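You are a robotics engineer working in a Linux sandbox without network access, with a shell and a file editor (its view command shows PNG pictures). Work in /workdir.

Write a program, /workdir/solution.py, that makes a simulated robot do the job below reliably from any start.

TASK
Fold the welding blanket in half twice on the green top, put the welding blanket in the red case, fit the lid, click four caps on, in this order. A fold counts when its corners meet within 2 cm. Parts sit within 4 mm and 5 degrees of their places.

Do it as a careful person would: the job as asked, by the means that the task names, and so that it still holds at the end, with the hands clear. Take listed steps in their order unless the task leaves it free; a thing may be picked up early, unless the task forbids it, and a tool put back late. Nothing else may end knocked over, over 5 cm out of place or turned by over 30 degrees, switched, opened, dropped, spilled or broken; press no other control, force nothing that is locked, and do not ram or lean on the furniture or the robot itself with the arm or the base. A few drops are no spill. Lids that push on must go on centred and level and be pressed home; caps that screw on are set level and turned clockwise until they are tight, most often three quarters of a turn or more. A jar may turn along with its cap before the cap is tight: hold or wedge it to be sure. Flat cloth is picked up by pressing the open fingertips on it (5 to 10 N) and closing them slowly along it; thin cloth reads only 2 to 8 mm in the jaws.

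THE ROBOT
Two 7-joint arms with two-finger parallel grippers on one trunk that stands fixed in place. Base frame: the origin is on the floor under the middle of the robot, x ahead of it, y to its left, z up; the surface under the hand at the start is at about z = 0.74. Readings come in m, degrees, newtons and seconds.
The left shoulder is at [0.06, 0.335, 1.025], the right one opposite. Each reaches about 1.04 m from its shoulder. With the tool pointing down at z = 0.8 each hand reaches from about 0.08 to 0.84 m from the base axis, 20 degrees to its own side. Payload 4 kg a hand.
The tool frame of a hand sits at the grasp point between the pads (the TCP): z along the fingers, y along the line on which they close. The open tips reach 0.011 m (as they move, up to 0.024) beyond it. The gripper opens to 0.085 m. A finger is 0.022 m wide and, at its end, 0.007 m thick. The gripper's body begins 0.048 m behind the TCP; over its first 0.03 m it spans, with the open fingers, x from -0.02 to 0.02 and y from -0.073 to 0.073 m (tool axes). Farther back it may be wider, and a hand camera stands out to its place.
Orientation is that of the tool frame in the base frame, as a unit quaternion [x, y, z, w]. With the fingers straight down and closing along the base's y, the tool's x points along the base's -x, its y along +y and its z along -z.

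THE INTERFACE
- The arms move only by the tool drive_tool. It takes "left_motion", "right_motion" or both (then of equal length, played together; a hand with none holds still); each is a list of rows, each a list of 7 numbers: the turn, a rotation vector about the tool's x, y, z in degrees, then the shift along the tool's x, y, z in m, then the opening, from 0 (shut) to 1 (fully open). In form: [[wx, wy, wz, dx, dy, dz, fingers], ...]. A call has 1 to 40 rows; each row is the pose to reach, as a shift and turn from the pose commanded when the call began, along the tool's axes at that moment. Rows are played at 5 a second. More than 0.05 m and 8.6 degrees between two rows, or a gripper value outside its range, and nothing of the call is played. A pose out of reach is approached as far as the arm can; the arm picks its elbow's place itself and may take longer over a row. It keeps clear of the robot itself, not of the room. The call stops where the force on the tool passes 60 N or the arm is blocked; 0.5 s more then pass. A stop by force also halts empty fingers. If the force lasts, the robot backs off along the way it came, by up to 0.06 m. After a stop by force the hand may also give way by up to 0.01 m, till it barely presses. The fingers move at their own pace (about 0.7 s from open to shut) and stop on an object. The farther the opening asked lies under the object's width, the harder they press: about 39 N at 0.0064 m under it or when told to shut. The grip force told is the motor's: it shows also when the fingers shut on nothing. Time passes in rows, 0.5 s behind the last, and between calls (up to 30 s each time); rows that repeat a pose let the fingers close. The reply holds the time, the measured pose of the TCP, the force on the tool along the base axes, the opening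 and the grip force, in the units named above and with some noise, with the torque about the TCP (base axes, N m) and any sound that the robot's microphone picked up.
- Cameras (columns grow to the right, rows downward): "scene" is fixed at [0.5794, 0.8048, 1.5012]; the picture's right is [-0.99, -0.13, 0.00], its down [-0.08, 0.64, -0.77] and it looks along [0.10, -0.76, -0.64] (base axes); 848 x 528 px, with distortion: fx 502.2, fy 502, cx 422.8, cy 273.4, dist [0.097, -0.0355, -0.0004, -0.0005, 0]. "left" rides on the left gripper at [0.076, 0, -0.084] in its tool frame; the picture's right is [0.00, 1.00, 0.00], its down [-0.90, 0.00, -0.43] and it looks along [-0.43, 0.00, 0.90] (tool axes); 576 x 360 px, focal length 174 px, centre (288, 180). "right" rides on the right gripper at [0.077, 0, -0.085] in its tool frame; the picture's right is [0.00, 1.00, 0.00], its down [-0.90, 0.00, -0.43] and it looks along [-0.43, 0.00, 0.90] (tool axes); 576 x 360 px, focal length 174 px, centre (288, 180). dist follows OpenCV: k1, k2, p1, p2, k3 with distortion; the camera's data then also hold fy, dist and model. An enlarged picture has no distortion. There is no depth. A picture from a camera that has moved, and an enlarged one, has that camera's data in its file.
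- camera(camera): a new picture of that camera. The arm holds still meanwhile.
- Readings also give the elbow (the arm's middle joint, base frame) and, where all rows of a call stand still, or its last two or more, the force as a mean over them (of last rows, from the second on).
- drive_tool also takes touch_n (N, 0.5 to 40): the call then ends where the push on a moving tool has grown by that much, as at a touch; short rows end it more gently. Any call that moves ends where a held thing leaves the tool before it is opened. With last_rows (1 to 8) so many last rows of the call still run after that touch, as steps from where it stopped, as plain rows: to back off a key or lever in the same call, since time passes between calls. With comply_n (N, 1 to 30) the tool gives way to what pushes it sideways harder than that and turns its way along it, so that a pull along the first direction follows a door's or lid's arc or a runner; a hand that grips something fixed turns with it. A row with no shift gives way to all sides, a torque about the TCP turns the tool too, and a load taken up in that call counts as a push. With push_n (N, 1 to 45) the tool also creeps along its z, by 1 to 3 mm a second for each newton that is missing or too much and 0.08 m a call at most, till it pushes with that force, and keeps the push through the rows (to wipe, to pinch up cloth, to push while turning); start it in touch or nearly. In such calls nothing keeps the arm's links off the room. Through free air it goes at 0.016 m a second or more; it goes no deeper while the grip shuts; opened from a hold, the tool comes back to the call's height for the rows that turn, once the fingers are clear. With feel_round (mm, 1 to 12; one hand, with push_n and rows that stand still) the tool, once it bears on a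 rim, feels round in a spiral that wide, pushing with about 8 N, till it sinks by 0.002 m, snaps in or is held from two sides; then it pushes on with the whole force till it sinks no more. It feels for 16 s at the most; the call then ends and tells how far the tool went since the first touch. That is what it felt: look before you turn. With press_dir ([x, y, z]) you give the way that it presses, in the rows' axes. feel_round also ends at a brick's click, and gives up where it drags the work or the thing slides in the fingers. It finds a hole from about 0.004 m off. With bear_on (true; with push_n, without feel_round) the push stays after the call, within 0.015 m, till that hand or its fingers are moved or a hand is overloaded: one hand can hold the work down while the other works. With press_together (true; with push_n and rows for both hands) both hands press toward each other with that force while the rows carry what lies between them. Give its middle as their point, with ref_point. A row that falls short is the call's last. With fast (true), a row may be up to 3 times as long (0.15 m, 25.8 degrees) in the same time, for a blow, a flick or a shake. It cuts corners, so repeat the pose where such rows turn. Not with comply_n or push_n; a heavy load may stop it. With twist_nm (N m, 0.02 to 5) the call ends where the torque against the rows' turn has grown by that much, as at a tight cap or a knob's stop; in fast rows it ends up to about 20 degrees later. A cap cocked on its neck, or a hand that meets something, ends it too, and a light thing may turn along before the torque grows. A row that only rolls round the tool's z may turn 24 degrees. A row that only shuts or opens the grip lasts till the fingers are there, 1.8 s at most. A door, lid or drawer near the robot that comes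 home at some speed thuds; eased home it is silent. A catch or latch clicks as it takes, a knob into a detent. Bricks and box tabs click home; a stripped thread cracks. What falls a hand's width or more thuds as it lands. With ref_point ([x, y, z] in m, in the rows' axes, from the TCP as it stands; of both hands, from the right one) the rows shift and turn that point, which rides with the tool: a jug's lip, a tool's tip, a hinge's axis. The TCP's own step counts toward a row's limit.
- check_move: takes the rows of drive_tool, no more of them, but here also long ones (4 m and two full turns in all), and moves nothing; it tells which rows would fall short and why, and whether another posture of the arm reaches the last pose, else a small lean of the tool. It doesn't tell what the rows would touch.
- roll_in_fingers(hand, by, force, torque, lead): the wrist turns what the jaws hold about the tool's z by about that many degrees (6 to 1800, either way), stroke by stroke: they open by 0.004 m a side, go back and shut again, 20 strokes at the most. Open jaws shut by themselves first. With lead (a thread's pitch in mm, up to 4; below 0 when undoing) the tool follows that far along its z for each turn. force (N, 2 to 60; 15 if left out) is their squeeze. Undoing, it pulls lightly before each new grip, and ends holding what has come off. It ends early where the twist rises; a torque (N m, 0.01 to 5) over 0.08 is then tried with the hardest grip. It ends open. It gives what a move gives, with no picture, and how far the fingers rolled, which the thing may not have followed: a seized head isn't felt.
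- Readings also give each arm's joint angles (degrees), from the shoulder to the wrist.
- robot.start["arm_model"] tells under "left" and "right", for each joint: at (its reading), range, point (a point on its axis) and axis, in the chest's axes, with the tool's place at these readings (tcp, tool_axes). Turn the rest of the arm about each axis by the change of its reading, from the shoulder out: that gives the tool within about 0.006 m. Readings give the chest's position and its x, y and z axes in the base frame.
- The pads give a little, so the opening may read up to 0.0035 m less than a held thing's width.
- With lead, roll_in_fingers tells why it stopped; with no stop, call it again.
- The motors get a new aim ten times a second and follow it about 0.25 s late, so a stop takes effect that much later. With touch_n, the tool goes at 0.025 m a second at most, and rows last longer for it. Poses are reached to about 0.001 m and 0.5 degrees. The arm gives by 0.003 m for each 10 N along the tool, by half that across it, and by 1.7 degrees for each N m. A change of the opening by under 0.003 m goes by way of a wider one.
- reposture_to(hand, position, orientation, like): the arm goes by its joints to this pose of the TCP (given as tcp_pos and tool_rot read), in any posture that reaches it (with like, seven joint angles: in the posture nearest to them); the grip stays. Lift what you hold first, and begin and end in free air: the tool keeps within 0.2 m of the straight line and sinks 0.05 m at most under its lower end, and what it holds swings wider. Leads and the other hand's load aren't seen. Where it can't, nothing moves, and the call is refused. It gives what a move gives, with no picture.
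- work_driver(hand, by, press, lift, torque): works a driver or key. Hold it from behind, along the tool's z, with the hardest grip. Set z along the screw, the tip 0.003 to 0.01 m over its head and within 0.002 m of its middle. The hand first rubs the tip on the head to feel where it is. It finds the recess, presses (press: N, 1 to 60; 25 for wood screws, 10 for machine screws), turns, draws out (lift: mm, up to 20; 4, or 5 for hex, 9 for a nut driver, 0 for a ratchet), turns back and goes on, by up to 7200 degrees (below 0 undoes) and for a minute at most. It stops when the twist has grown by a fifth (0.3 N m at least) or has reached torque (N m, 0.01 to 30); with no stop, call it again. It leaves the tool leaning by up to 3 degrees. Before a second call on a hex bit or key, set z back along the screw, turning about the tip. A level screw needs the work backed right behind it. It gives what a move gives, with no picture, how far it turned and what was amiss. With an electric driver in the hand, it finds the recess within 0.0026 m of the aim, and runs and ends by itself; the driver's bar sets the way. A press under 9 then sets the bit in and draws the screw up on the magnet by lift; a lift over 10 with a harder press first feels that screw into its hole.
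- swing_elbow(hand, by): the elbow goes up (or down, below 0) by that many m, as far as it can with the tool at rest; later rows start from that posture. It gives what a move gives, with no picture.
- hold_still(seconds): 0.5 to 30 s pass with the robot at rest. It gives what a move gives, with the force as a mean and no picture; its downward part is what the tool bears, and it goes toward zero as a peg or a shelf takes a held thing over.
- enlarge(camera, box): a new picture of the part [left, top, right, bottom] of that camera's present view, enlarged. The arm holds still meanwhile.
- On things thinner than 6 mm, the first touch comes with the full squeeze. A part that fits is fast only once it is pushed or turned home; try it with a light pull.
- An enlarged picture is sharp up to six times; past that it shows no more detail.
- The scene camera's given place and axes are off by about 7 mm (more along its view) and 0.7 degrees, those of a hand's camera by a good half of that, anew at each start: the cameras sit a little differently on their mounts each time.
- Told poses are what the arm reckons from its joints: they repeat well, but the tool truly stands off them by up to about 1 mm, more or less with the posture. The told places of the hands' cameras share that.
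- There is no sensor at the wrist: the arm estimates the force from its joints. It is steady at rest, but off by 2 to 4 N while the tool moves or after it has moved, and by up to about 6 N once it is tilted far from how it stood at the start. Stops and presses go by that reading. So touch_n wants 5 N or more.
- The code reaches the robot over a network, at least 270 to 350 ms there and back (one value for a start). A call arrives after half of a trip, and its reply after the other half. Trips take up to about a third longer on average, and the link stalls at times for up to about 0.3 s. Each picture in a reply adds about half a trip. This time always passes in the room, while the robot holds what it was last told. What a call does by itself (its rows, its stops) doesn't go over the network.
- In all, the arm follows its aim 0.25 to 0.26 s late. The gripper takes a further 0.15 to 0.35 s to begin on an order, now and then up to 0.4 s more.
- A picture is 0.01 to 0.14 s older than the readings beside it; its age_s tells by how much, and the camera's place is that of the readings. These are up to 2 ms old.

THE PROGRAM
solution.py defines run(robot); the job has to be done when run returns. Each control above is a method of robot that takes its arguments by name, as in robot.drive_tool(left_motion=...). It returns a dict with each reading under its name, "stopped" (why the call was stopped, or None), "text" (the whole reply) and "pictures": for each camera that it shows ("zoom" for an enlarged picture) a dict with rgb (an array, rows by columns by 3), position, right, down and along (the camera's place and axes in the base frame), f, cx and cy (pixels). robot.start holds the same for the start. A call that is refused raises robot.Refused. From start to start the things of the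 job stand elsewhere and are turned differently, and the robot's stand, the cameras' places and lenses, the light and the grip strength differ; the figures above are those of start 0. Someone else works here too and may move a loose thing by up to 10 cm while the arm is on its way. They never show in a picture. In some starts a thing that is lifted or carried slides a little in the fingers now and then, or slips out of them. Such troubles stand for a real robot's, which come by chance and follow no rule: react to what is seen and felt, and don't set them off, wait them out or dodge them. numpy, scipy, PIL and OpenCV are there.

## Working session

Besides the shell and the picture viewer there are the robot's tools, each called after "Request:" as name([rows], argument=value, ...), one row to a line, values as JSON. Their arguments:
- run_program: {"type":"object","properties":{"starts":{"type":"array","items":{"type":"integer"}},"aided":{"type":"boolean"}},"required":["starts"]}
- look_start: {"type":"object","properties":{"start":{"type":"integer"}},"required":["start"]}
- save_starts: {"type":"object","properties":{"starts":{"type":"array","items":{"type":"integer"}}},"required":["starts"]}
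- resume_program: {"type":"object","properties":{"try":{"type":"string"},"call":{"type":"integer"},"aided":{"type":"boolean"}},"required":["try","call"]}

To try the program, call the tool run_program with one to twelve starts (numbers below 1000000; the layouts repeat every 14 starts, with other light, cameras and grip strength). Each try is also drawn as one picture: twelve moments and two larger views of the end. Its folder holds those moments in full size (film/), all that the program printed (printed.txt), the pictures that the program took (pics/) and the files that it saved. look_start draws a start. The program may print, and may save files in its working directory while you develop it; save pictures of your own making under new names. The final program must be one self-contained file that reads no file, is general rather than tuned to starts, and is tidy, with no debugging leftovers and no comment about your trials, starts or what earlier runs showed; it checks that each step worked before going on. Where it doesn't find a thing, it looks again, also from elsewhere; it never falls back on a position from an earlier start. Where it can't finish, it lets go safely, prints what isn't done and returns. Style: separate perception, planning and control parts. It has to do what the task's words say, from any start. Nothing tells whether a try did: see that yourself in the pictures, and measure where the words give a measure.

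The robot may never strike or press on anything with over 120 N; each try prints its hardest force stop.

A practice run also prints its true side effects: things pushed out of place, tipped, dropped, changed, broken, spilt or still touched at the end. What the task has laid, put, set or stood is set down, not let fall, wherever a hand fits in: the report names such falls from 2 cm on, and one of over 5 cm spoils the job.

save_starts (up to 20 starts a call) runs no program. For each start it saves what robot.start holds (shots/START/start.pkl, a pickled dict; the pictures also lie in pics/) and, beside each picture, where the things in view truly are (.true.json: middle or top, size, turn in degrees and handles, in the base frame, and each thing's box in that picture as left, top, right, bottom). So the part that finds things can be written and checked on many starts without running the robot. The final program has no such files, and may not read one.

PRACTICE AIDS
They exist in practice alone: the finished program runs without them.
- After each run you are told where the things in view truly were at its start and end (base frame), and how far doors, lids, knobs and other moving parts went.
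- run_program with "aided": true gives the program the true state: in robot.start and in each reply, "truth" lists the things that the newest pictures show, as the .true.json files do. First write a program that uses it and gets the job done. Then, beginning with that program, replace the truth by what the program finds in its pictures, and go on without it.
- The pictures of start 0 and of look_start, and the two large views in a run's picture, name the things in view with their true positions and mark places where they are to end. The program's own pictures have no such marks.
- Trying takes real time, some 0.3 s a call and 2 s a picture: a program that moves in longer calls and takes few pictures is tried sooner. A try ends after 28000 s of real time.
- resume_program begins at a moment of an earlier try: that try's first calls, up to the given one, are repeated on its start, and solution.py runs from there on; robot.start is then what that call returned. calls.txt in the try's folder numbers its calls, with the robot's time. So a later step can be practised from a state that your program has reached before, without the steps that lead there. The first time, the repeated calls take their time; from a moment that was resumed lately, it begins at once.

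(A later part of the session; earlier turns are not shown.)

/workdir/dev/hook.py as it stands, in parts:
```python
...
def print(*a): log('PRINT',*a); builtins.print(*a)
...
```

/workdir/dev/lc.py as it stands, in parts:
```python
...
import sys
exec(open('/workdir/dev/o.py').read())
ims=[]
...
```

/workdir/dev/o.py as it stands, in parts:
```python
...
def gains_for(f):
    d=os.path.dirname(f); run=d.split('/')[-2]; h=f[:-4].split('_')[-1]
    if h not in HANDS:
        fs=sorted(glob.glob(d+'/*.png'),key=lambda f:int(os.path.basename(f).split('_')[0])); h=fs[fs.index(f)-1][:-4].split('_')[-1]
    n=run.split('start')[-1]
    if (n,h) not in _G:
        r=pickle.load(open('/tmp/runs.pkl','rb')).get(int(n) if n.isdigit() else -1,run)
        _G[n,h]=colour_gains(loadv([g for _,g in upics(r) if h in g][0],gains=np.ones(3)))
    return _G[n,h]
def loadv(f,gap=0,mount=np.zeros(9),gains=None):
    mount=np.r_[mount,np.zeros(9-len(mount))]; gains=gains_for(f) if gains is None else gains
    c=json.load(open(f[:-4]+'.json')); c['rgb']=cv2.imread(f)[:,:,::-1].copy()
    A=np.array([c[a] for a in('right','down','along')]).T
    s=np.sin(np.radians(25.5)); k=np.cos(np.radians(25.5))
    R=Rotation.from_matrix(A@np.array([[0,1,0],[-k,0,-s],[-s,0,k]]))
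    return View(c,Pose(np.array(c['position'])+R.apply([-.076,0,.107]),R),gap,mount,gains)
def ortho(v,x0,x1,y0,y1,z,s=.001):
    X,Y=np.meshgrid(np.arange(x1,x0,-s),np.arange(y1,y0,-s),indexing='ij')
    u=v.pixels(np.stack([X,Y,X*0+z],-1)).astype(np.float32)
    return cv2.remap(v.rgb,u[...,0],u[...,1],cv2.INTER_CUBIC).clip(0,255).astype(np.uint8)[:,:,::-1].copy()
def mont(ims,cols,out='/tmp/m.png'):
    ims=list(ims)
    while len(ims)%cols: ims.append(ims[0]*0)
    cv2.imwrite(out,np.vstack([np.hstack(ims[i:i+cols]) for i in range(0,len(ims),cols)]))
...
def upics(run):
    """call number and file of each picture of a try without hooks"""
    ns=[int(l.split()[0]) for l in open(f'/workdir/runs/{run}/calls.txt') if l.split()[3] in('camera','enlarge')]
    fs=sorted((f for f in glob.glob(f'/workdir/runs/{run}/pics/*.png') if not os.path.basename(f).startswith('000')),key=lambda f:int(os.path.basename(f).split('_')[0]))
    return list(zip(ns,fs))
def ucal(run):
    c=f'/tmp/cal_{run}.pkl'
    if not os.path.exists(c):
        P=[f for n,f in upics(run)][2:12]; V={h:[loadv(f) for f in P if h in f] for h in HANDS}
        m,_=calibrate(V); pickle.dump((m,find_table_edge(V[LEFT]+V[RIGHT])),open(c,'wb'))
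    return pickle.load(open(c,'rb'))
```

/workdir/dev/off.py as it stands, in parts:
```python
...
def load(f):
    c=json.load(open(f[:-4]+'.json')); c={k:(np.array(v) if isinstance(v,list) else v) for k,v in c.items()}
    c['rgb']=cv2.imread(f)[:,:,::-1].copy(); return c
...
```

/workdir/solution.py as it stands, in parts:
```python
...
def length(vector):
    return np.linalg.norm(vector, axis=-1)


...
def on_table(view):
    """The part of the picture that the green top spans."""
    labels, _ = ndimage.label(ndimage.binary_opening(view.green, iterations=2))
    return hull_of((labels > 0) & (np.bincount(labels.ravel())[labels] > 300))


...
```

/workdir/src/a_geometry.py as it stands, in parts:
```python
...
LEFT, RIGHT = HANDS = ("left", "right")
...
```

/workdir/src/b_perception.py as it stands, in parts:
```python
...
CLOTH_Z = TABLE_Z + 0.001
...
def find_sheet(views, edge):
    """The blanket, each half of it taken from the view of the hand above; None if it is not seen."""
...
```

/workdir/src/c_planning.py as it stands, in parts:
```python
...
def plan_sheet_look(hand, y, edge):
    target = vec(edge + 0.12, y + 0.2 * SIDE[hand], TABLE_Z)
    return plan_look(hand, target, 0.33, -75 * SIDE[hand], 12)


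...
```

View /workdir/runs/071_start82/film.png

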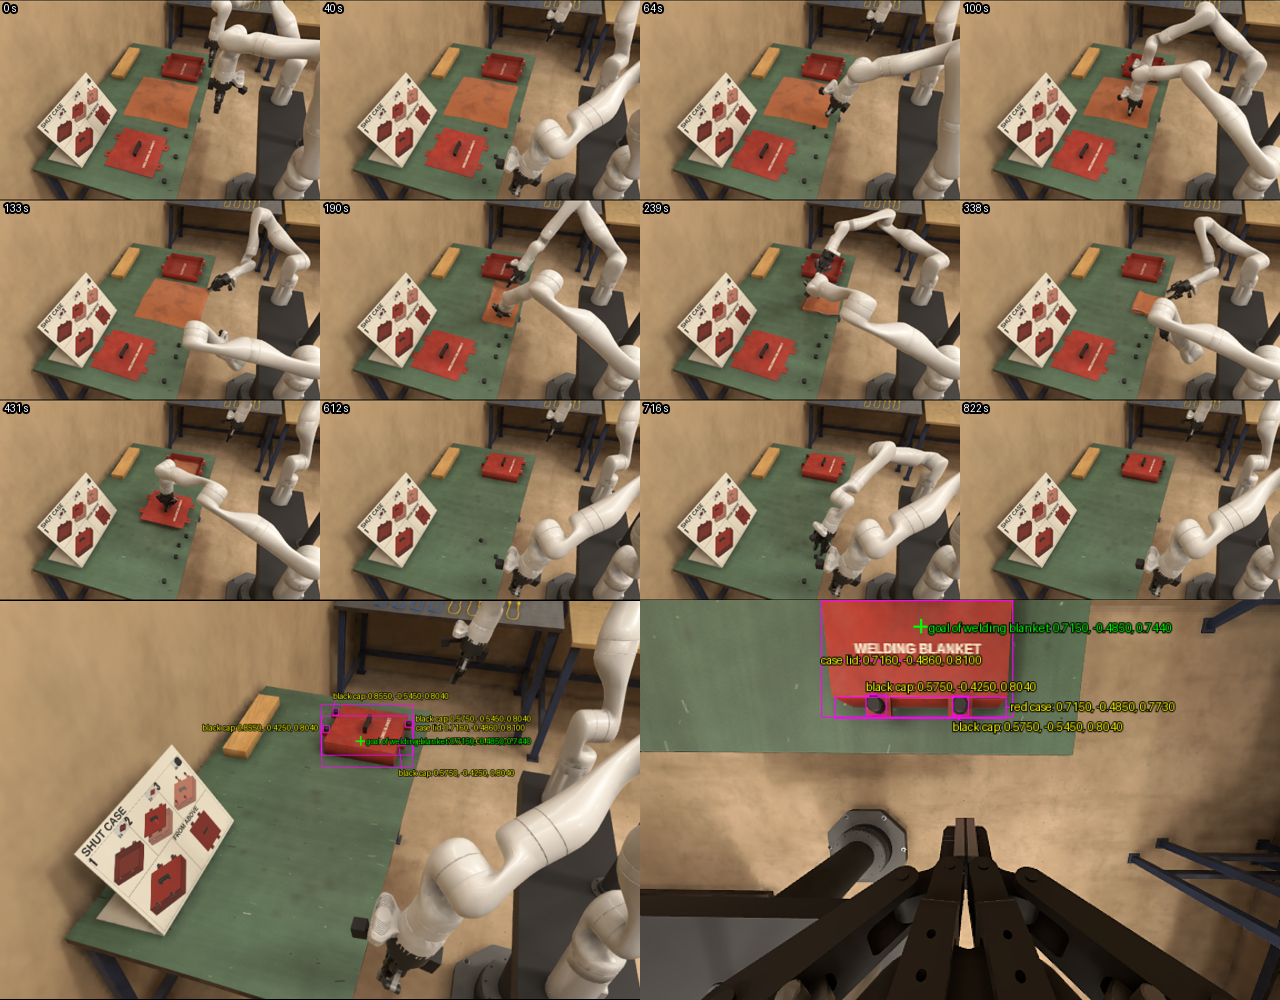

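```bash
cd /workdir && sed -n 300,345p src/e_job.py; cat > dev/uf.py <<'E'
import sys
exec(open('/workdir/dev/o.py').read())
R=pickle.load(open('/tmp/runs.pkl','rb'))
runs=[os.path.basename(r) for r in sys.argv[1:]]
for r in runs: R[int(r.split('start')[-1])]=r
pickle.dump(R,open('/tmp/runs.pkl','wb'))
from multiprocessing import Pool
def one(r):
    m,edge=ucal(r); P=upics(r); out={}; seq=[]
    for (n,f),(n2,f2) in zip(P[12:],P[13:]):
        if n2==n+1 and 'left' in f and 'right' in f2:
            V={LEFT:loadv(f,mount=m[LEFT]),RIGHT:loadv(f2,mount=m[RIGHT])}
            c=json.load(open(f[:-4]+'.json'))
            if abs(c['position'][2]-(plan_sheet_look(LEFT,0,edge).tip+plan_sheet_look(LEFT,0,edge).rot.apply([.076,0,-.107]))[2])>.004: continue
            s=find_sheet(V,edge)
            if not s: continue
            k=1 if min(s.size)>.28 else 2 if max(s.size)>.28 else 4
            seq.append((n2,k))
            if k>1 and k not in out:
                y=s.centre[1]; w=.24 if k==2 else .14
                a=ortho(V[LEFT],edge-.03,edge+.27,y,y+w,CLOTH_Z+.002)[:300,:int(w*1000)]; b=ortho(V[RIGHT],edge-.03,edge+.27,y-w,y,CLOTH_Z+.002)[:300,:int(w*1000)]
                out[k]=(n2,s.size,np.hstack([a,b]))
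    return r,out,seq
with Pool(4) as p: res=p.map(one,runs)
ims=[]
for r,out,seq in res:
    print(r,{k:(v[0],v[1].round(3).tolist()) for k,v in out.items()})
    im=np.hstack([out[2][2],out[4][2]]).copy(); cv2.putText(im,r[-2:],(5,20),0,.7,(255,255,255),2); ims.append(cv2.resize(im,None,fx=.8,fy=.8,interpolation=cv2.INTER_AREA))
mont(ims,3)
E
python3 dev/uf.py runs/071_start*
```

```text
        self._lead(FOLD_HEADINGS, plan_landing(tail, offsets, sheet), LAY_WAY, 0.02)
        corner = shifted(self.arms.told[RIGHT], [-0.008, -0.008, 0])
        self._leave_blanket()
        if layers_of(sheet) == 2:
            self._pat(corner)

    def _draw(self, sheet, grips):
        """Hangs the blanket in front of the top and draws it back on. Gives the corners of its tail."""
        for _ in range(3):
            self._lead(FOLD_HEADINGS, grips, HANG_WAY, 0.025)
            for draws, further in enumerate(DRAWS[layers_of(sheet)]):
                places = {hand: grips[hand] + [further, 0] for hand in HANDS}
                self._lead(FOLD_HEADINGS, places, DRAW_WAY[2:] if draws else DRAW_WAY, 0.018)
                tail = find_tail({hand: self.bench.view(hand) for hand in HANDS}, sheet, self.bench.edge)
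                if tail:
                    return tail
        raise Trouble("the blanket's tail is not seen on the top")

    def _leave_blanket(self):
        """Slackens the held side, so that it does not spring. The hands then draw out one after the other."""
        arms = self.arms
        arms.move({hand: [shifted(arms.told[hand], [0, -0.0045 * SIDE[hand], 0])] for hand in HANDS}, step=0.002)
        for hand in HANDS:
            opened = raised(arms.told[hand], LEAVE_OPENING * FULL_OPENING / 2)._replace(opening=LEAVE_OPENING)
            arms.move({hand: [opened] * 3})
            way = [shifted(opened, [ahead, aside * SIDE[hand], up]) for ahead, aside, up in LEAVE_WAY]
            arms.move({hand: way}, step=0.012)

    def _pat(self, corner):
        """Lays the corners flat that stand up after the right hand's grip."""
        arms = self.arms
        clear = arms.told[RIGHT]
        arms.move({RIGHT: [raised(corner, 0.05), raised(corner, 0.015)]}, step=0.015)
        arms.touch(RIGHT, raised(corner, -0.012))
        arms.move({RIGHT: [raised(corner, 0.04), clear]}, step=0.015)


class LidWork:
    """Brings the lid within the right hand's reach and sets it over the studs."""

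    def __init__(self, bench):
        self.bench, self.arms = bench, bench.arms
        self.case_in_doubt = False

    def fit(self):
        bench = self.bench
071_start76 {2: (61, [0.198, 0.401]), 4: (97, [0.199, 0.197])}
071_start77 {2: (61, [0.198, 0.401]), 4: (98, [0.198, 0.197])}
071_start78 {4: (104, [0.201, 0.197])}Traceback (most recent call last):
  File "/workdir/dev/uf.py", line 28, in <module>
    im=np.hstack([out[2][2],out[4][2]]).copy(); cv2.putText(im,r[-2:],(5,20),0,.7,(255,255,255),2); ims.append(cv2.resize(im,None,fx=.8,fy=.8,interpolation=cv2.INTER_AREA))
                  ~~~^^^
KeyError: 2
```

```bash
cd /workdir && sed -i 's/)\[2\])>.004/)[2])>.03/' dev/uf.py && python3 dev/uf.py runs/071_start*
```

```text
071_start76 {2: (61, [0.198, 0.401]), 4: (97, [0.199, 0.197])}
071_start77 {2: (61, [0.198, 0.401]), 4: (98, [0.198, 0.197])}
071_start78 {2: (61, [0.197, 0.401]), 4: (104, [0.201, 0.197])}
071_start79 {2: (71, [0.197, 0.401]), 4: (113, [0.2, 0.197])}
071_start80 {2: (64, [0.196, 0.402]), 4: (106, [0.201, 0.197])}
071_start81 {2: (61, [0.197, 0.401]), 4: (103, [0.199, 0.195])}
071_start82 {2: (83, [0.196, 0.401]), 4: (125, [0.201, 0.195])}
071_start83 {2: (71, [0.198, 0.401]), 4: (113, [0.199, 0.198])}
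071_start84 {2: (64, [0.2, 0.4]), 4: (100, [0.198, 0.198])}
071_start85 {2: (61, [0.198, 0.401]), 4: (103, [0.199, 0.196])}
071_start86 {2: (61, [0.196, 0.401]), 4: (97, [0.201, 0.196])}
071_start87 {2: (61, [0.197, 0.401]), 4: (97, [0.201, 0.196])}
```

View /tmp/m.png

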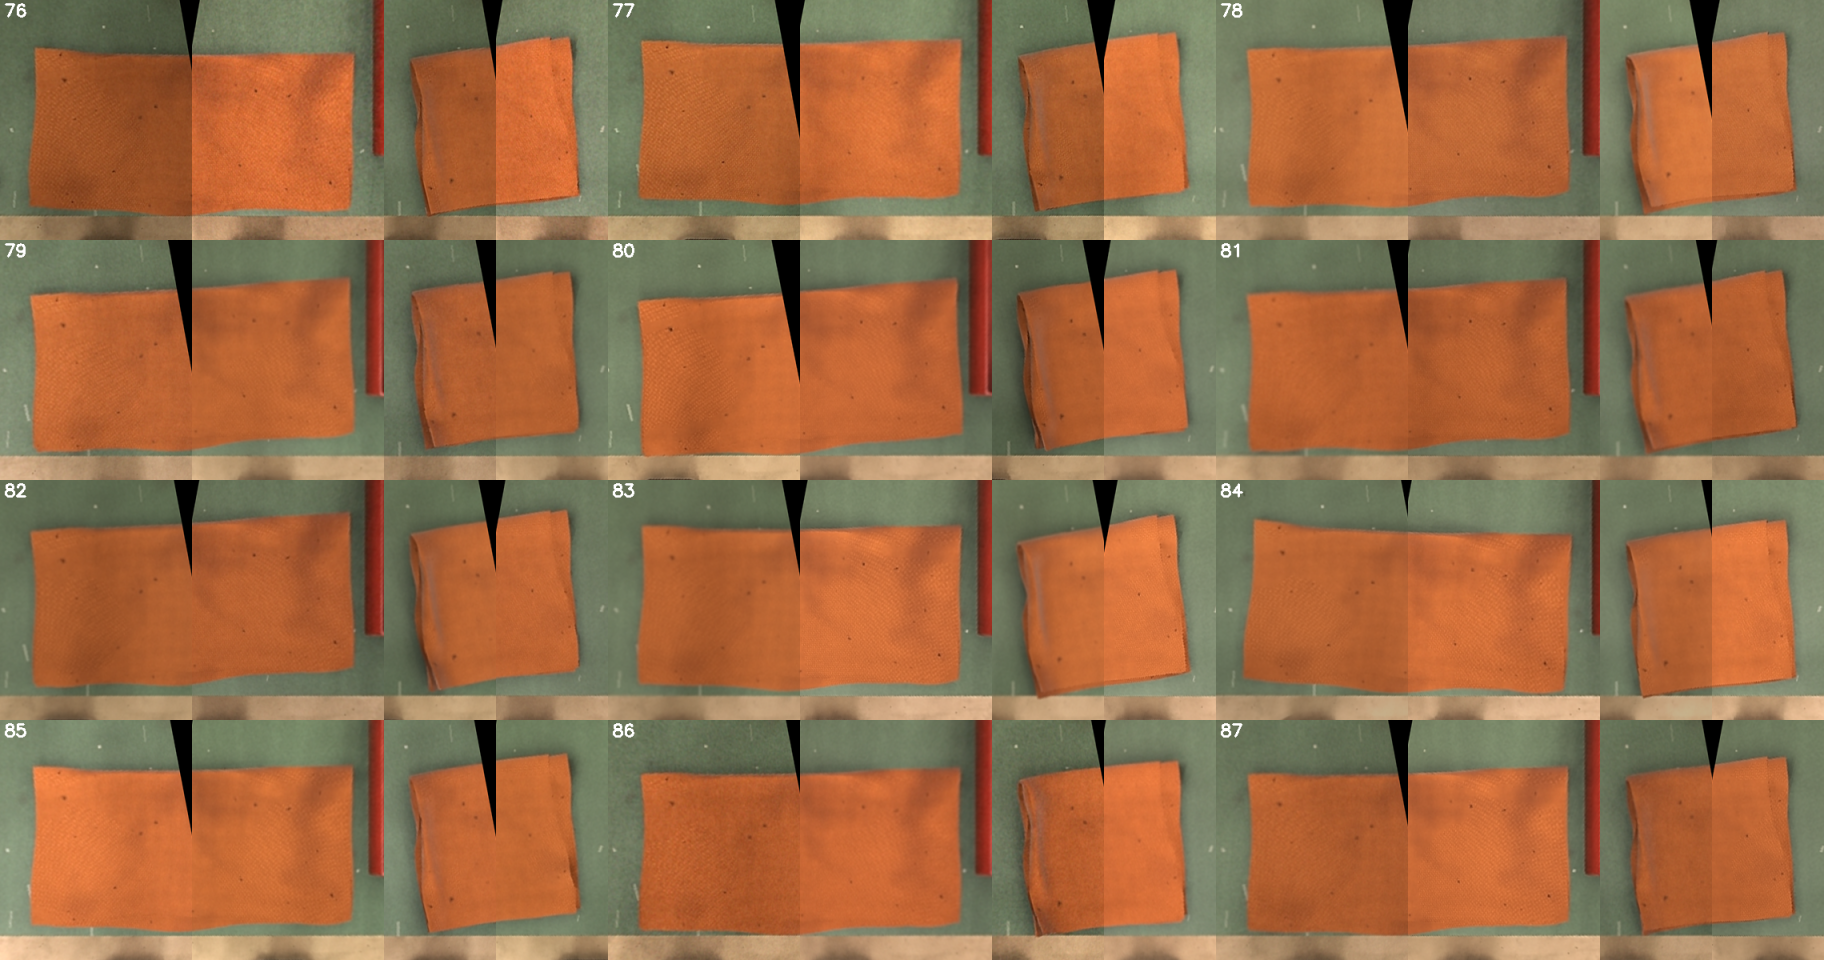

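```bash
cd /workdir && cat > dev/corners.py <<'E'
import numpy as np
def run(robot):
    t=robot.start['truth']; t=t['things'] if isinstance(t,dict) else t
    C=np.array([x for x in t if x['name']=='welding blanket'][0]['own_corners'])
    print('corner gaps mm',[int(round(1000*np.linalg.norm(C[i]-C[j]))) for i,j in((0,3),(1,2),(0,1),(2,3),(0,2),(1,3))])
E
cp dev/corners.py solution.py
```

```text
(no output)
```

Request:
resume_program(try="071_start76", call=97, aided=true)

```text
start 76: the program ran to its end; ended at 242 s after 0 calls; force stops 0; side effects: none; picture: runs/072_start76/film.png
truly, at the start (base frame, m): welding blanket middle [0.774, -0.01, 0.741], its own corners [[0.575, 0.201, 0.741], [0.569, -0.201, 0.741], [0.966, -0.214, 0.741], [0.973, 0.187, 0.741]], 100% lying open; green top top [0.87, 0.0, 0.74], turned -90.0 degrees; blanket case top [0.715, -0.385, 0.744], turned -90.0 degrees; case lid middle [0.767, 0.382, 0.758], turned 8.0 degrees; black cap middle [0.561, 0.417, 0.748], turned 135.0 degrees; black cap middle [0.552, 0.225, 0.748], turned -50.0 degrees; black cap middle [0.58, 0.365, 0.748], turned 39.0 degrees; black cap middle [0.543, 0.318, 0.748], turned -54.0 degrees; red case middle [0.715, -0.385, 0.773], turned -90.0 degrees
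truly, at the end (base frame, m): welding blanket middle [0.62, -0.029, 0.744], its own corners [[0.541, -0.134, 0.746], [0.537, -0.129, 0.741], [0.537, -0.136, 0.743], [0.538, -0.132, 0.744]], 27% lying open; green top top [0.87, 0.0, 0.74], turned -90.0 degrees; blanket case top [0.715, -0.385, 0.744], turned -90.0 degrees; case lid middle [0.767, 0.382, 0.758], turned 8.0 degrees; black cap middle [0.561, 0.417, 0.748], turned 135.0 degrees; black cap middle [0.552, 0.225, 0.748], turned -50.0 degrees; black cap middle [0.58, 0.365, 0.748], turned 39.0 degrees; black cap middle [0.543, 0.318, 0.748], turned -54.0 degrees; red case middle [0.715, -0.385, 0.773], turned -90.0 degrees
corner gaps mm [4, 7, 8, 4, 5, 4]
```

Request:
resume_program(try="071_start77", call=98, aided=true)

```text
start 77: the program ran to its end; ended at 237 s after 0 calls; force stops 0; side effects: none; picture: runs/073_start77/film.png
truly, at the start (base frame, m): welding blanket middle [0.776, 0.008, 0.741], its own corners [[0.571, 0.213, 0.741], [0.576, -0.189, 0.741], [0.974, -0.19, 0.741], [0.969, 0.211, 0.744]], 100% lying open; green top top [0.87, 0.0, 0.74], turned -90.0 degrees; blanket case top [0.715, -0.385, 0.744], turned -90.0 degrees; case lid middle [0.778, 0.442, 0.758], turned 169.0 degrees; black cap middle [0.568, 0.316, 0.748], turned -48.0 degrees; black cap middle [0.572, 0.364, 0.748], turned 37.0 degrees; black cap middle [0.613, 0.228, 0.748], turned -64.0 degrees; black cap middle [0.558, 0.452, 0.748], turned -134.0 degrees; red case middle [0.715, -0.385, 0.773], turned -90.0 degrees
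truly, at the end (base frame, m): welding blanket middle [0.624, -0.024, 0.744], its own corners [[0.544, -0.124, 0.746], [0.541, -0.124, 0.741], [0.541, -0.131, 0.742], [0.542, -0.119, 0.744]], 26% lying open; green top top [0.87, 0.0, 0.74], turned -90.0 degrees; blanket case top [0.715, -0.385, 0.744], turned -90.0 degrees; case lid middle [0.778, 0.442, 0.758], turned 169.0 degrees; black cap middle [0.568, 0.316, 0.748], turned -48.0 degrees; black cap middle [0.572, 0.364, 0.748], turned 37.0 degrees; black cap middle [0.613, 0.228, 0.748], turned -64.0 degrees; black cap middle [0.558, 0.452, 0.748], turned -134.0 degrees; red case middle [0.715, -0.385, 0.773], turned -90.0 degrees
corner gaps mm [6, 7, 6, 12, 9, 6]
```

Request:
resume_program(try="071_start78", call=104, aided=true)

```text
start 78: the program ran to its end; ended at 249 s after 0 calls; force stops 0; side effects: none; picture: runs/074_start78/film.png
truly, at the start (base frame, m): welding blanket middle [0.738, -0.114, 0.741], its own corners [[0.53, 0.087, 0.741], [0.542, -0.314, 0.741], [0.939, -0.309, 0.741], [0.927, 0.093, 0.741]], 100% lying open; green top top [0.87, -0.1, 0.74], turned -90.0 degrees; blanket case top [0.715, -0.485, 0.744], turned -90.0 degrees; case lid middle [0.765, 0.308, 0.758], turned -170.0 degrees; black cap middle [0.56, 0.137, 0.748], turned -68.0 degrees; black cap middle [0.554, 0.212, 0.748], turned 72.0 degrees; black cap middle [0.578, 0.337, 0.748], turned -155.0 degrees; black cap middle [0.541, 0.418, 0.748], turned -119.0 degrees; red case middle [0.715, -0.485, 0.773], turned -90.0 degrees
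truly, at the end (base frame, m): welding blanket middle [0.626, -0.128, 0.744], its own corners [[0.546, -0.231, 0.746], [0.543, -0.226, 0.741], [0.544, -0.235, 0.742], [0.543, -0.227, 0.744]], 26% lying open; green top top [0.87, -0.1, 0.74], turned -90.0 degrees; blanket case top [0.715, -0.485, 0.744], turned -90.0 degrees; case lid middle [0.765, 0.308, 0.758], turned -170.0 degrees; black cap middle [0.56, 0.137, 0.748], turned -68.0 degrees; black cap middle [0.554, 0.212, 0.748], turned 72.0 degrees; black cap middle [0.578, 0.337, 0.748], turned -155.0 degrees; black cap middle [0.541, 0.418, 0.748], turned -119.0 degrees; red case middle [0.715, -0.485, 0.773], turned -90.0 degrees
corner gaps mm [5, 9, 8, 8, 6, 3]
```

Request:
resume_program(try="071_start79", call=113, aided=true)

```text
start 79: the program ran to its end; ended at 285 s after 0 calls; force stops 0; side effects: none; picture: runs/075_start79/film.png
truly, at the start (base frame, m): welding blanket middle [0.76, 0.05, 0.741], its own corners [[0.55, 0.25, 0.741], [0.563, -0.151, 0.741], [0.961, -0.144, 0.741], [0.948, 0.257, 0.741]], 100% lying open; green top top [0.87, 0.05, 0.74], turned -90.0 degrees; blanket case top [0.715, -0.335, 0.744], turned -90.0 degrees; case lid middle [0.777, 0.445, 0.758], turned -91.0 degrees; black cap middle [0.696, 0.638, 0.748], turned -48.0 degrees; black cap middle [0.588, 0.351, 0.748], turned 152.0 degrees; black cap middle [0.525, 0.15, 0.748], turned 139.0 degrees; black cap middle [0.567, 0.479, 0.748], turned 111.0 degrees
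truly, at the end (base frame, m): welding blanket middle [0.627, 0.02, 0.744], its own corners [[0.546, -0.084, 0.748], [0.544, -0.076, 0.741], [0.545, -0.084, 0.743], [0.541, -0.079, 0.745]], 26% lying open; green top top [0.87, 0.05, 0.74], turned -90.0 degrees; blanket case top [0.715, -0.335, 0.744], turned -90.0 degrees; case lid middle [0.777, 0.445, 0.758], turned -91.0 degrees; black cap middle [0.696, 0.638, 0.748], turned -48.0 degrees; black cap middle [0.588, 0.351, 0.748], turned 152.0 degrees; black cap middle [0.571, 0.413, 0.748], turned 169.0 degrees; black cap middle [0.567, 0.479, 0.748], turned 111.0 degrees; red case middle [0.715, -0.335, 0.773], turned -90.0 degrees
corner gaps mm [8, 8, 11, 7, 5, 6]
```

Request:
resume_program(try="071_start80", call=106, aided=true)

```text
start 80: the program ran to its end; ended at 263 s after 0 calls; force stops 0; side effects: none; picture: runs/076_start80/film.png
truly, at the start (base frame, m): welding blanket middle [0.722, -0.131, 0.741], its own corners [[0.513, 0.069, 0.741], [0.527, -0.332, 0.741], [0.924, -0.324, 0.741], [0.91, 0.076, 0.741]], 100% lying open; green top top [0.87, -0.1, 0.74], turned -90.0 degrees; blanket case top [0.715, -0.485, 0.744], turned -90.0 degrees; case lid middle [0.783, 0.316, 0.758], turned 90.0 degrees; black cap middle [0.542, 0.365, 0.748], turned -179.0 degrees; black cap middle [0.55, 0.167, 0.748], turned -93.0 degrees; black cap middle [0.558, 0.43, 0.748], turned 33.0 degrees; black cap middle [0.642, 0.144, 0.748], turned -12.0 degrees; red case middle [0.715, -0.485, 0.773], turned -90.0 degrees
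truly, at the end (base frame, m): welding blanket middle [0.627, -0.127, 0.744], its own corners [[0.548, -0.234, 0.747], [0.546, -0.223, 0.741], [0.547, -0.233, 0.743], [0.542, -0.23, 0.744]], 26% lying open; green top top [0.87, -0.1, 0.74], turned -90.0 degrees; blanket case top [0.715, -0.485, 0.744], turned -90.0 degrees; case lid middle [0.783, 0.316, 0.758], turned 90.0 degrees; black cap middle [0.542, 0.365, 0.748], turned -179.0 degrees; black cap middle [0.55, 0.167, 0.748], turned -93.0 degrees; black cap middle [0.558, 0.43, 0.748], turned 33.0 degrees; black cap middle [0.642, 0.144, 0.748], turned -12.0 degrees; red case middle [0.715, -0.485, 0.773], turned -90.0 degrees
corner gaps mm [8, 10, 13, 6, 4, 9]
```

Request:
resume_program(try="071_start81", call=103, aided=true)

```text
start 81: the program ran to its end; ended at 260 s after 0 calls; force stops 0; side effects: none; picture: runs/077_start81/film.png
truly, at the start (base frame, m): welding blanket middle [0.737, -0.022, 0.741], its own corners [[0.531, 0.181, 0.741], [0.539, -0.22, 0.741], [0.936, -0.219, 0.741], [0.929, 0.183, 0.741]], 100% lying open; green top top [0.87, 0.0, 0.74], turned -90.0 degrees; blanket case top [0.715, -0.385, 0.744], turned -90.0 degrees; case lid middle [0.736, 0.461, 0.758], turned -1.0 degrees; black cap middle [0.765, 0.249, 0.748], turned -90.0 degrees; black cap middle [0.575, 0.284, 0.748], turned -173.0 degrees; black cap middle [0.572, 0.336, 0.748], turned 79.0 degrees; black cap middle [0.567, 0.424, 0.748], turned 35.0 degrees; red case middle [0.715, -0.385, 0.773], turned -90.0 degrees
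truly, at the end (base frame, m): welding blanket middle [0.626, -0.027, 0.744], its own corners [[0.549, -0.133, 0.747], [0.547, -0.125, 0.741], [0.547, -0.135, 0.742], [0.545, -0.127, 0.744]], 26% lying open; green top top [0.87, 0.0, 0.74], turned -90.0 degrees; blanket case top [0.715, -0.385, 0.744], turned -90.0 degrees; case lid middle [0.736, 0.461, 0.758], turned -1.0 degrees; black cap middle [0.765, 0.249, 0.748], turned -90.0 degrees; black cap middle [0.575, 0.284, 0.748], turned -173.0 degrees; black cap middle [0.572, 0.336, 0.748], turned 79.0 degrees; black cap middle [0.567, 0.424, 0.748], turned 35.0 degrees; red case middle [0.715, -0.385, 0.773], turned -90.0 degrees
corner gaps mm [8, 10, 10, 8, 6, 4]
```

Request:
resume_program(try="071_start82", call=125, aided=true)

```text
start 82: the program ran to its end; ended at 289 s after 0 calls; force stops 0; side effects: none; picture: runs/078_start82/film.png
truly, at the start (base frame, m): welding blanket middle [0.767, -0.128, 0.741], its own corners [[0.558, 0.073, 0.741], [0.571, -0.329, 0.741], [0.969, -0.322, 0.741], [0.956, 0.079, 0.741]], 100% lying open; green top top [0.87, -0.1, 0.74], turned -90.0 degrees; blanket case top [0.715, -0.485, 0.744], turned -90.0 degrees; case lid middle [0.774, 0.3, 0.758], turned -90.0 degrees; black cap middle [0.547, 0.131, 0.748], turned -64.0 degrees; black cap middle [0.671, 0.117, 0.748], turned 170.0 degrees; black cap middle [0.567, 0.279, 0.748], turned -137.0 degrees; black cap middle [0.585, 0.427, 0.748], turned 105.0 degrees; red case middle [0.715, -0.485, 0.773], turned -90.0 degrees
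truly, at the end (base frame, m): welding blanket middle [0.627, -0.129, 0.744], its own corners [[0.547, -0.235, 0.746], [0.547, -0.225, 0.741], [0.548, -0.236, 0.742], [0.542, -0.23, 0.744]], 26% lying open; green top top [0.87, -0.1, 0.74], turned -90.0 degrees; blanket case top [0.715, -0.485, 0.744], turned -90.0 degrees; case lid middle [0.833, 0.334, 0.758], turned -92.0 degrees; black cap middle [0.547, 0.131, 0.748], turned -64.0 degrees; black cap middle [0.571, 0.205, 0.748], turned 151.0 degrees; black cap middle [0.567, 0.279, 0.748], turned -137.0 degrees; black cap middle [0.585, 0.427, 0.748], turned 105.0 degrees; red case middle [0.715, -0.485, 0.773], turned -90.0 degrees
corner gaps mm [7, 11, 11, 9, 4, 8]
```

Request:
resume_program(try="071_start83", call=113, aided=true)

```text
start 83: the program ran to its end; ended at 273 s after 0 calls; force stops 0; side effects: none; picture: runs/079_start83/film.png
truly, at the start (base frame, m): welding blanket middle [0.742, -0.121, 0.741], its own corners [[0.523, 0.068, 0.741], [0.557, -0.332, 0.741], [0.954, -0.304, 0.741], [0.919, 0.095, 0.741]], 100% lying open; green top top [0.87, -0.1, 0.74], turned -90.0 degrees; blanket case top [0.715, -0.485, 0.744], turned -90.0 degrees; case lid middle [0.72, 0.346, 0.758], turned 8.0 degrees; black cap middle [0.623, 0.122, 0.748], turned -41.0 degrees; black cap middle [0.535, 0.306, 0.748], turned 129.0 degrees; black cap middle [0.528, 0.441, 0.748], turned -36.0 degrees; black cap middle [0.702, 0.142, 0.748], turned -118.0 degrees
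truly, at the end (base frame, m): welding blanket middle [0.621, -0.122, 0.744], its own corners [[0.543, -0.226, 0.746], [0.541, -0.224, 0.741], [0.542, -0.232, 0.743], [0.54, -0.221, 0.744]], 26% lying open; green top top [0.87, -0.1, 0.74], turned -90.0 degrees; blanket case top [0.715, -0.485, 0.744], turned -90.0 degrees; case lid middle [0.72, 0.346, 0.758], turned 8.0 degrees; black cap middle [0.571, 0.185, 0.748], turned -37.0 degrees; black cap middle [0.535, 0.306, 0.748], turned 129.0 degrees; black cap middle [0.528, 0.441, 0.748], turned -36.0 degrees; black cap middle [0.702, 0.142, 0.748], turned -118.0 degrees; red case middle [0.715, -0.485, 0.773], turned -90.0 degrees
corner gaps mm [6, 8, 6, 11, 7, 4]
```

Request:
resume_program(try="071_start84", call=100, aided=true)

```text
start 84: the program ran to its end; ended at 238 s after 0 calls; force stops 0; side effects: none; picture: runs/080_start84/film.png
truly, at the start (base frame, m): welding blanket middle [0.734, -0.071, 0.741], its own corners [[0.535, 0.14, 0.741], [0.529, -0.262, 0.741], [0.926, -0.275, 0.741], [0.933, 0.126, 0.741]], 100% lying open; green top top [0.87, -0.05, 0.74], turned -90.0 degrees; blanket case top [0.715, -0.435, 0.744], turned -90.0 degrees; case lid middle [0.758, 0.323, 0.758], turned 92.0 degrees; black cap middle [0.551, 0.202, 0.748], turned -95.0 degrees; black cap middle [0.547, 0.325, 0.748], turned 1.0 degrees; black cap middle [0.554, 0.252, 0.748], turned -32.0 degrees; black cap middle [0.568, 0.399, 0.748], turned 9.0 degrees
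truly, at the end (base frame, m): welding blanket middle [0.617, -0.078, 0.744], its own corners [[0.535, -0.179, 0.746], [0.535, -0.178, 0.741], [0.535, -0.185, 0.743], [0.533, -0.179, 0.744]], 26% lying open; green top top [0.87, -0.05, 0.74], turned -90.0 degrees; blanket case top [0.715, -0.435, 0.744], turned -90.0 degrees; case lid middle [0.758, 0.323, 0.758], turned 92.0 degrees; black cap middle [0.551, 0.202, 0.748], turned -95.0 degrees; black cap middle [0.547, 0.325, 0.748], turned 1.0 degrees; black cap middle [0.554, 0.252, 0.748], turned -32.0 degrees; black cap middle [0.568, 0.399, 0.748], turned 9.0 degrees; red case middle [0.715, -0.435, 0.773], turned -90.0 degrees
corner gaps mm [3, 7, 5, 6, 7, 4]
```

Request:
resume_program(try="071_start85", call=103, aided=true)

```text
start 85: the program ran to its end; ended at 259 s after 0 calls; force stops 0; side effects: none; picture: runs/081_start85/film.png
truly, at the start (base frame, m): welding blanket middle [0.775, 0.091, 0.741], its own corners [[0.578, 0.303, 0.741], [0.569, -0.099, 0.741], [0.966, -0.114, 0.741], [0.975, 0.287, 0.741]], 100% lying open; green top top [0.87, 0.1, 0.74], turned -90.0 degrees; blanket case top [0.715, -0.285, 0.744], turned -90.0 degrees; case lid middle [0.76, 0.515, 0.758], turned 0.0 degrees; black cap middle [0.538, 0.43, 0.748], turned -79.0 degrees; black cap middle [0.583, 0.421, 0.748], turned 61.0 degrees; black cap middle [0.583, 0.555, 0.748], turned -127.0 degrees; black cap middle [0.547, 0.373, 0.748], turned 109.0 degrees; red case middle [0.715, -0.285, 0.773], turned -90.0 degrees
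truly, at the end (base frame, m): welding blanket middle [0.624, 0.069, 0.744], its own corners [[0.542, -0.035, 0.745], [0.546, -0.031, 0.741], [0.546, -0.039, 0.742], [0.54, -0.033, 0.745]], 26% lying open; green top top [0.87, 0.1, 0.74], turned -90.0 degrees; blanket case top [0.715, -0.285, 0.744], turned -90.0 degrees; case lid middle [0.76, 0.515, 0.758], turned 0.0 degrees; black cap middle [0.538, 0.43, 0.748], turned -79.0 degrees; black cap middle [0.583, 0.421, 0.748], turned 61.0 degrees; black cap middle [0.583, 0.555, 0.748], turned -127.0 degrees; black cap middle [0.547, 0.373, 0.748], turned 109.0 degrees; red case middle [0.715, -0.285, 0.773], turned -90.0 degrees
corner gaps mm [3, 8, 7, 9, 6, 7]
```

Request:
resume_program(try="071_start86", call=97, aided=true)

```text
start 86: the program ran to its end; ended at 244 s after 0 calls; force stops 0; side effects: none; picture: runs/082_start86/film.png
truly, at the start (base frame, m): welding blanket middle [0.723, -0.067, 0.741], its own corners [[0.513, 0.132, 0.741], [0.529, -0.269, 0.741], [0.926, -0.259, 0.741], [0.91, 0.141, 0.741]], 100% lying open; green top top [0.87, -0.05, 0.74], turned -90.0 degrees; blanket case top [0.715, -0.435, 0.744], turned -90.0 degrees; case lid middle [0.76, 0.354, 0.758], turned -6.0 degrees; black cap middle [0.563, 0.335, 0.748], turned 173.0 degrees; black cap middle [0.553, 0.262, 0.748], turned 1.0 degrees; black cap middle [0.534, 0.177, 0.748], turned -104.0 degrees; black cap middle [0.559, 0.464, 0.748], turned -56.0 degrees
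truly, at the end (base frame, m): welding blanket middle [0.617, -0.078, 0.744], its own corners [[0.533, -0.181, 0.746], [0.537, -0.174, 0.741], [0.538, -0.184, 0.742], [0.53, -0.177, 0.744]], 26% lying open; green top top [0.87, -0.05, 0.74], turned -90.0 degrees; blanket case top [0.715, -0.435, 0.744], turned -90.0 degrees; case lid middle [0.76, 0.354, 0.758], turned -6.0 degrees; black cap middle [0.563, 0.335, 0.748], turned 173.0 degrees; black cap middle [0.553, 0.262, 0.748], turned 1.0 degrees; black cap middle [0.534, 0.177, 0.748], turned -104.0 degrees; black cap middle [0.559, 0.464, 0.748], turned -56.0 degrees; red case middle [0.715, -0.435, 0.773], turned -90.0 degrees
corner gaps mm [5, 10, 9, 11, 7, 8]
```

Request:
resume_program(try="071_start87", call=97, aided=true)

```text
start 87: the program ran to its end; ended at 243 s after 0 calls; force stops 0; side effects: none; picture: runs/083_start87/film.png
truly, at the start (base frame, m): welding blanket middle [0.76, 0.0, 0.741], its own corners [[0.55, 0.2, 0.741], [0.563, -0.201, 0.741], [0.961, -0.194, 0.741], [0.948, 0.207, 0.741]], 100% lying open; green top top [0.87, 0.0, 0.74], turned -90.0 degrees; blanket case top [0.715, -0.385, 0.744], turned -90.0 degrees; case lid middle [0.761, 0.382, 0.758], turned -86.0 degrees; black cap middle [0.566, 0.231, 0.748], turned 158.0 degrees; black cap middle [0.544, 0.284, 0.748], turned 124.0 degrees; black cap middle [0.531, 0.501, 0.748], turned 142.0 degrees; black cap middle [0.568, 0.396, 0.748], turned -152.0 degrees; red case middle [0.715, -0.385, 0.773], turned -90.0 degrees
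truly, at the end (base frame, m): welding blanket middle [0.621, -0.024, 0.744], its own corners [[0.539, -0.127, 0.746], [0.538, -0.121, 0.741], [0.539, -0.13, 0.743], [0.535, -0.124, 0.744]], 26% lying open; green top top [0.87, 0.0, 0.74], turned -90.0 degrees; blanket case top [0.715, -0.385, 0.744], turned -90.0 degrees; case lid middle [0.761, 0.382, 0.758], turned -86.0 degrees; black cap middle [0.566, 0.231, 0.748], turned 158.0 degrees; black cap middle [0.544, 0.284, 0.748], turned 124.0 degrees; black cap middle [0.531, 0.501, 0.748], turned 142.0 degrees; black cap middle [0.568, 0.396, 0.748], turned -152.0 degrees; red case middle [0.715, -0.385, 0.773], turned -90.0 degrees
corner gaps mm [5, 9, 8, 7, 4, 5]
```

```bash
cd /workdir && cp /tmp/sol_071.py solution.py && cat > dev/uc.py <<'E'
import sys
exec(open('/workdir/dev/o.py').read())
from multiprocessing import Pool
runs=[os.path.basename(r) for r in sys.argv[1:]]
def one(r):
    P=upics(r); first=[f for n,f in P[12:] if 'right' in f][0]; p0=np.array(json.load(open(first[:-4]+'.json'))['position'])
    best=None
    for n,f in P[14:]:
        if 'right' in f and length(np.array(json.load(open(f[:-4]+'.json'))['position'])-p0)<.09 and n>110:
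            v=loadv(f); k=(v.orange&on_table(v))[60:220,200:380].sum()
            if k>6000: best=(n,f)
    im=cv2.imread(best[1])[20:270,150:430].copy(); cv2.putText(im,r.split('start')[-1],(5,20),0,.7,(255,255,255),2)
    return im
with Pool(4) as p: mont(p.map(one,runs),6)
E
python3 dev/uc.py runs/071_start*; ls runs/071_start82/film
```

```text
00_0s.png
01_40s.png
02_64s.png
03_100s.png
04_133s.png
05_190s.png
06_239s.png
07_338s.png
08_431s.png
09_612s.png
10_716s.png
11_822s.png
```

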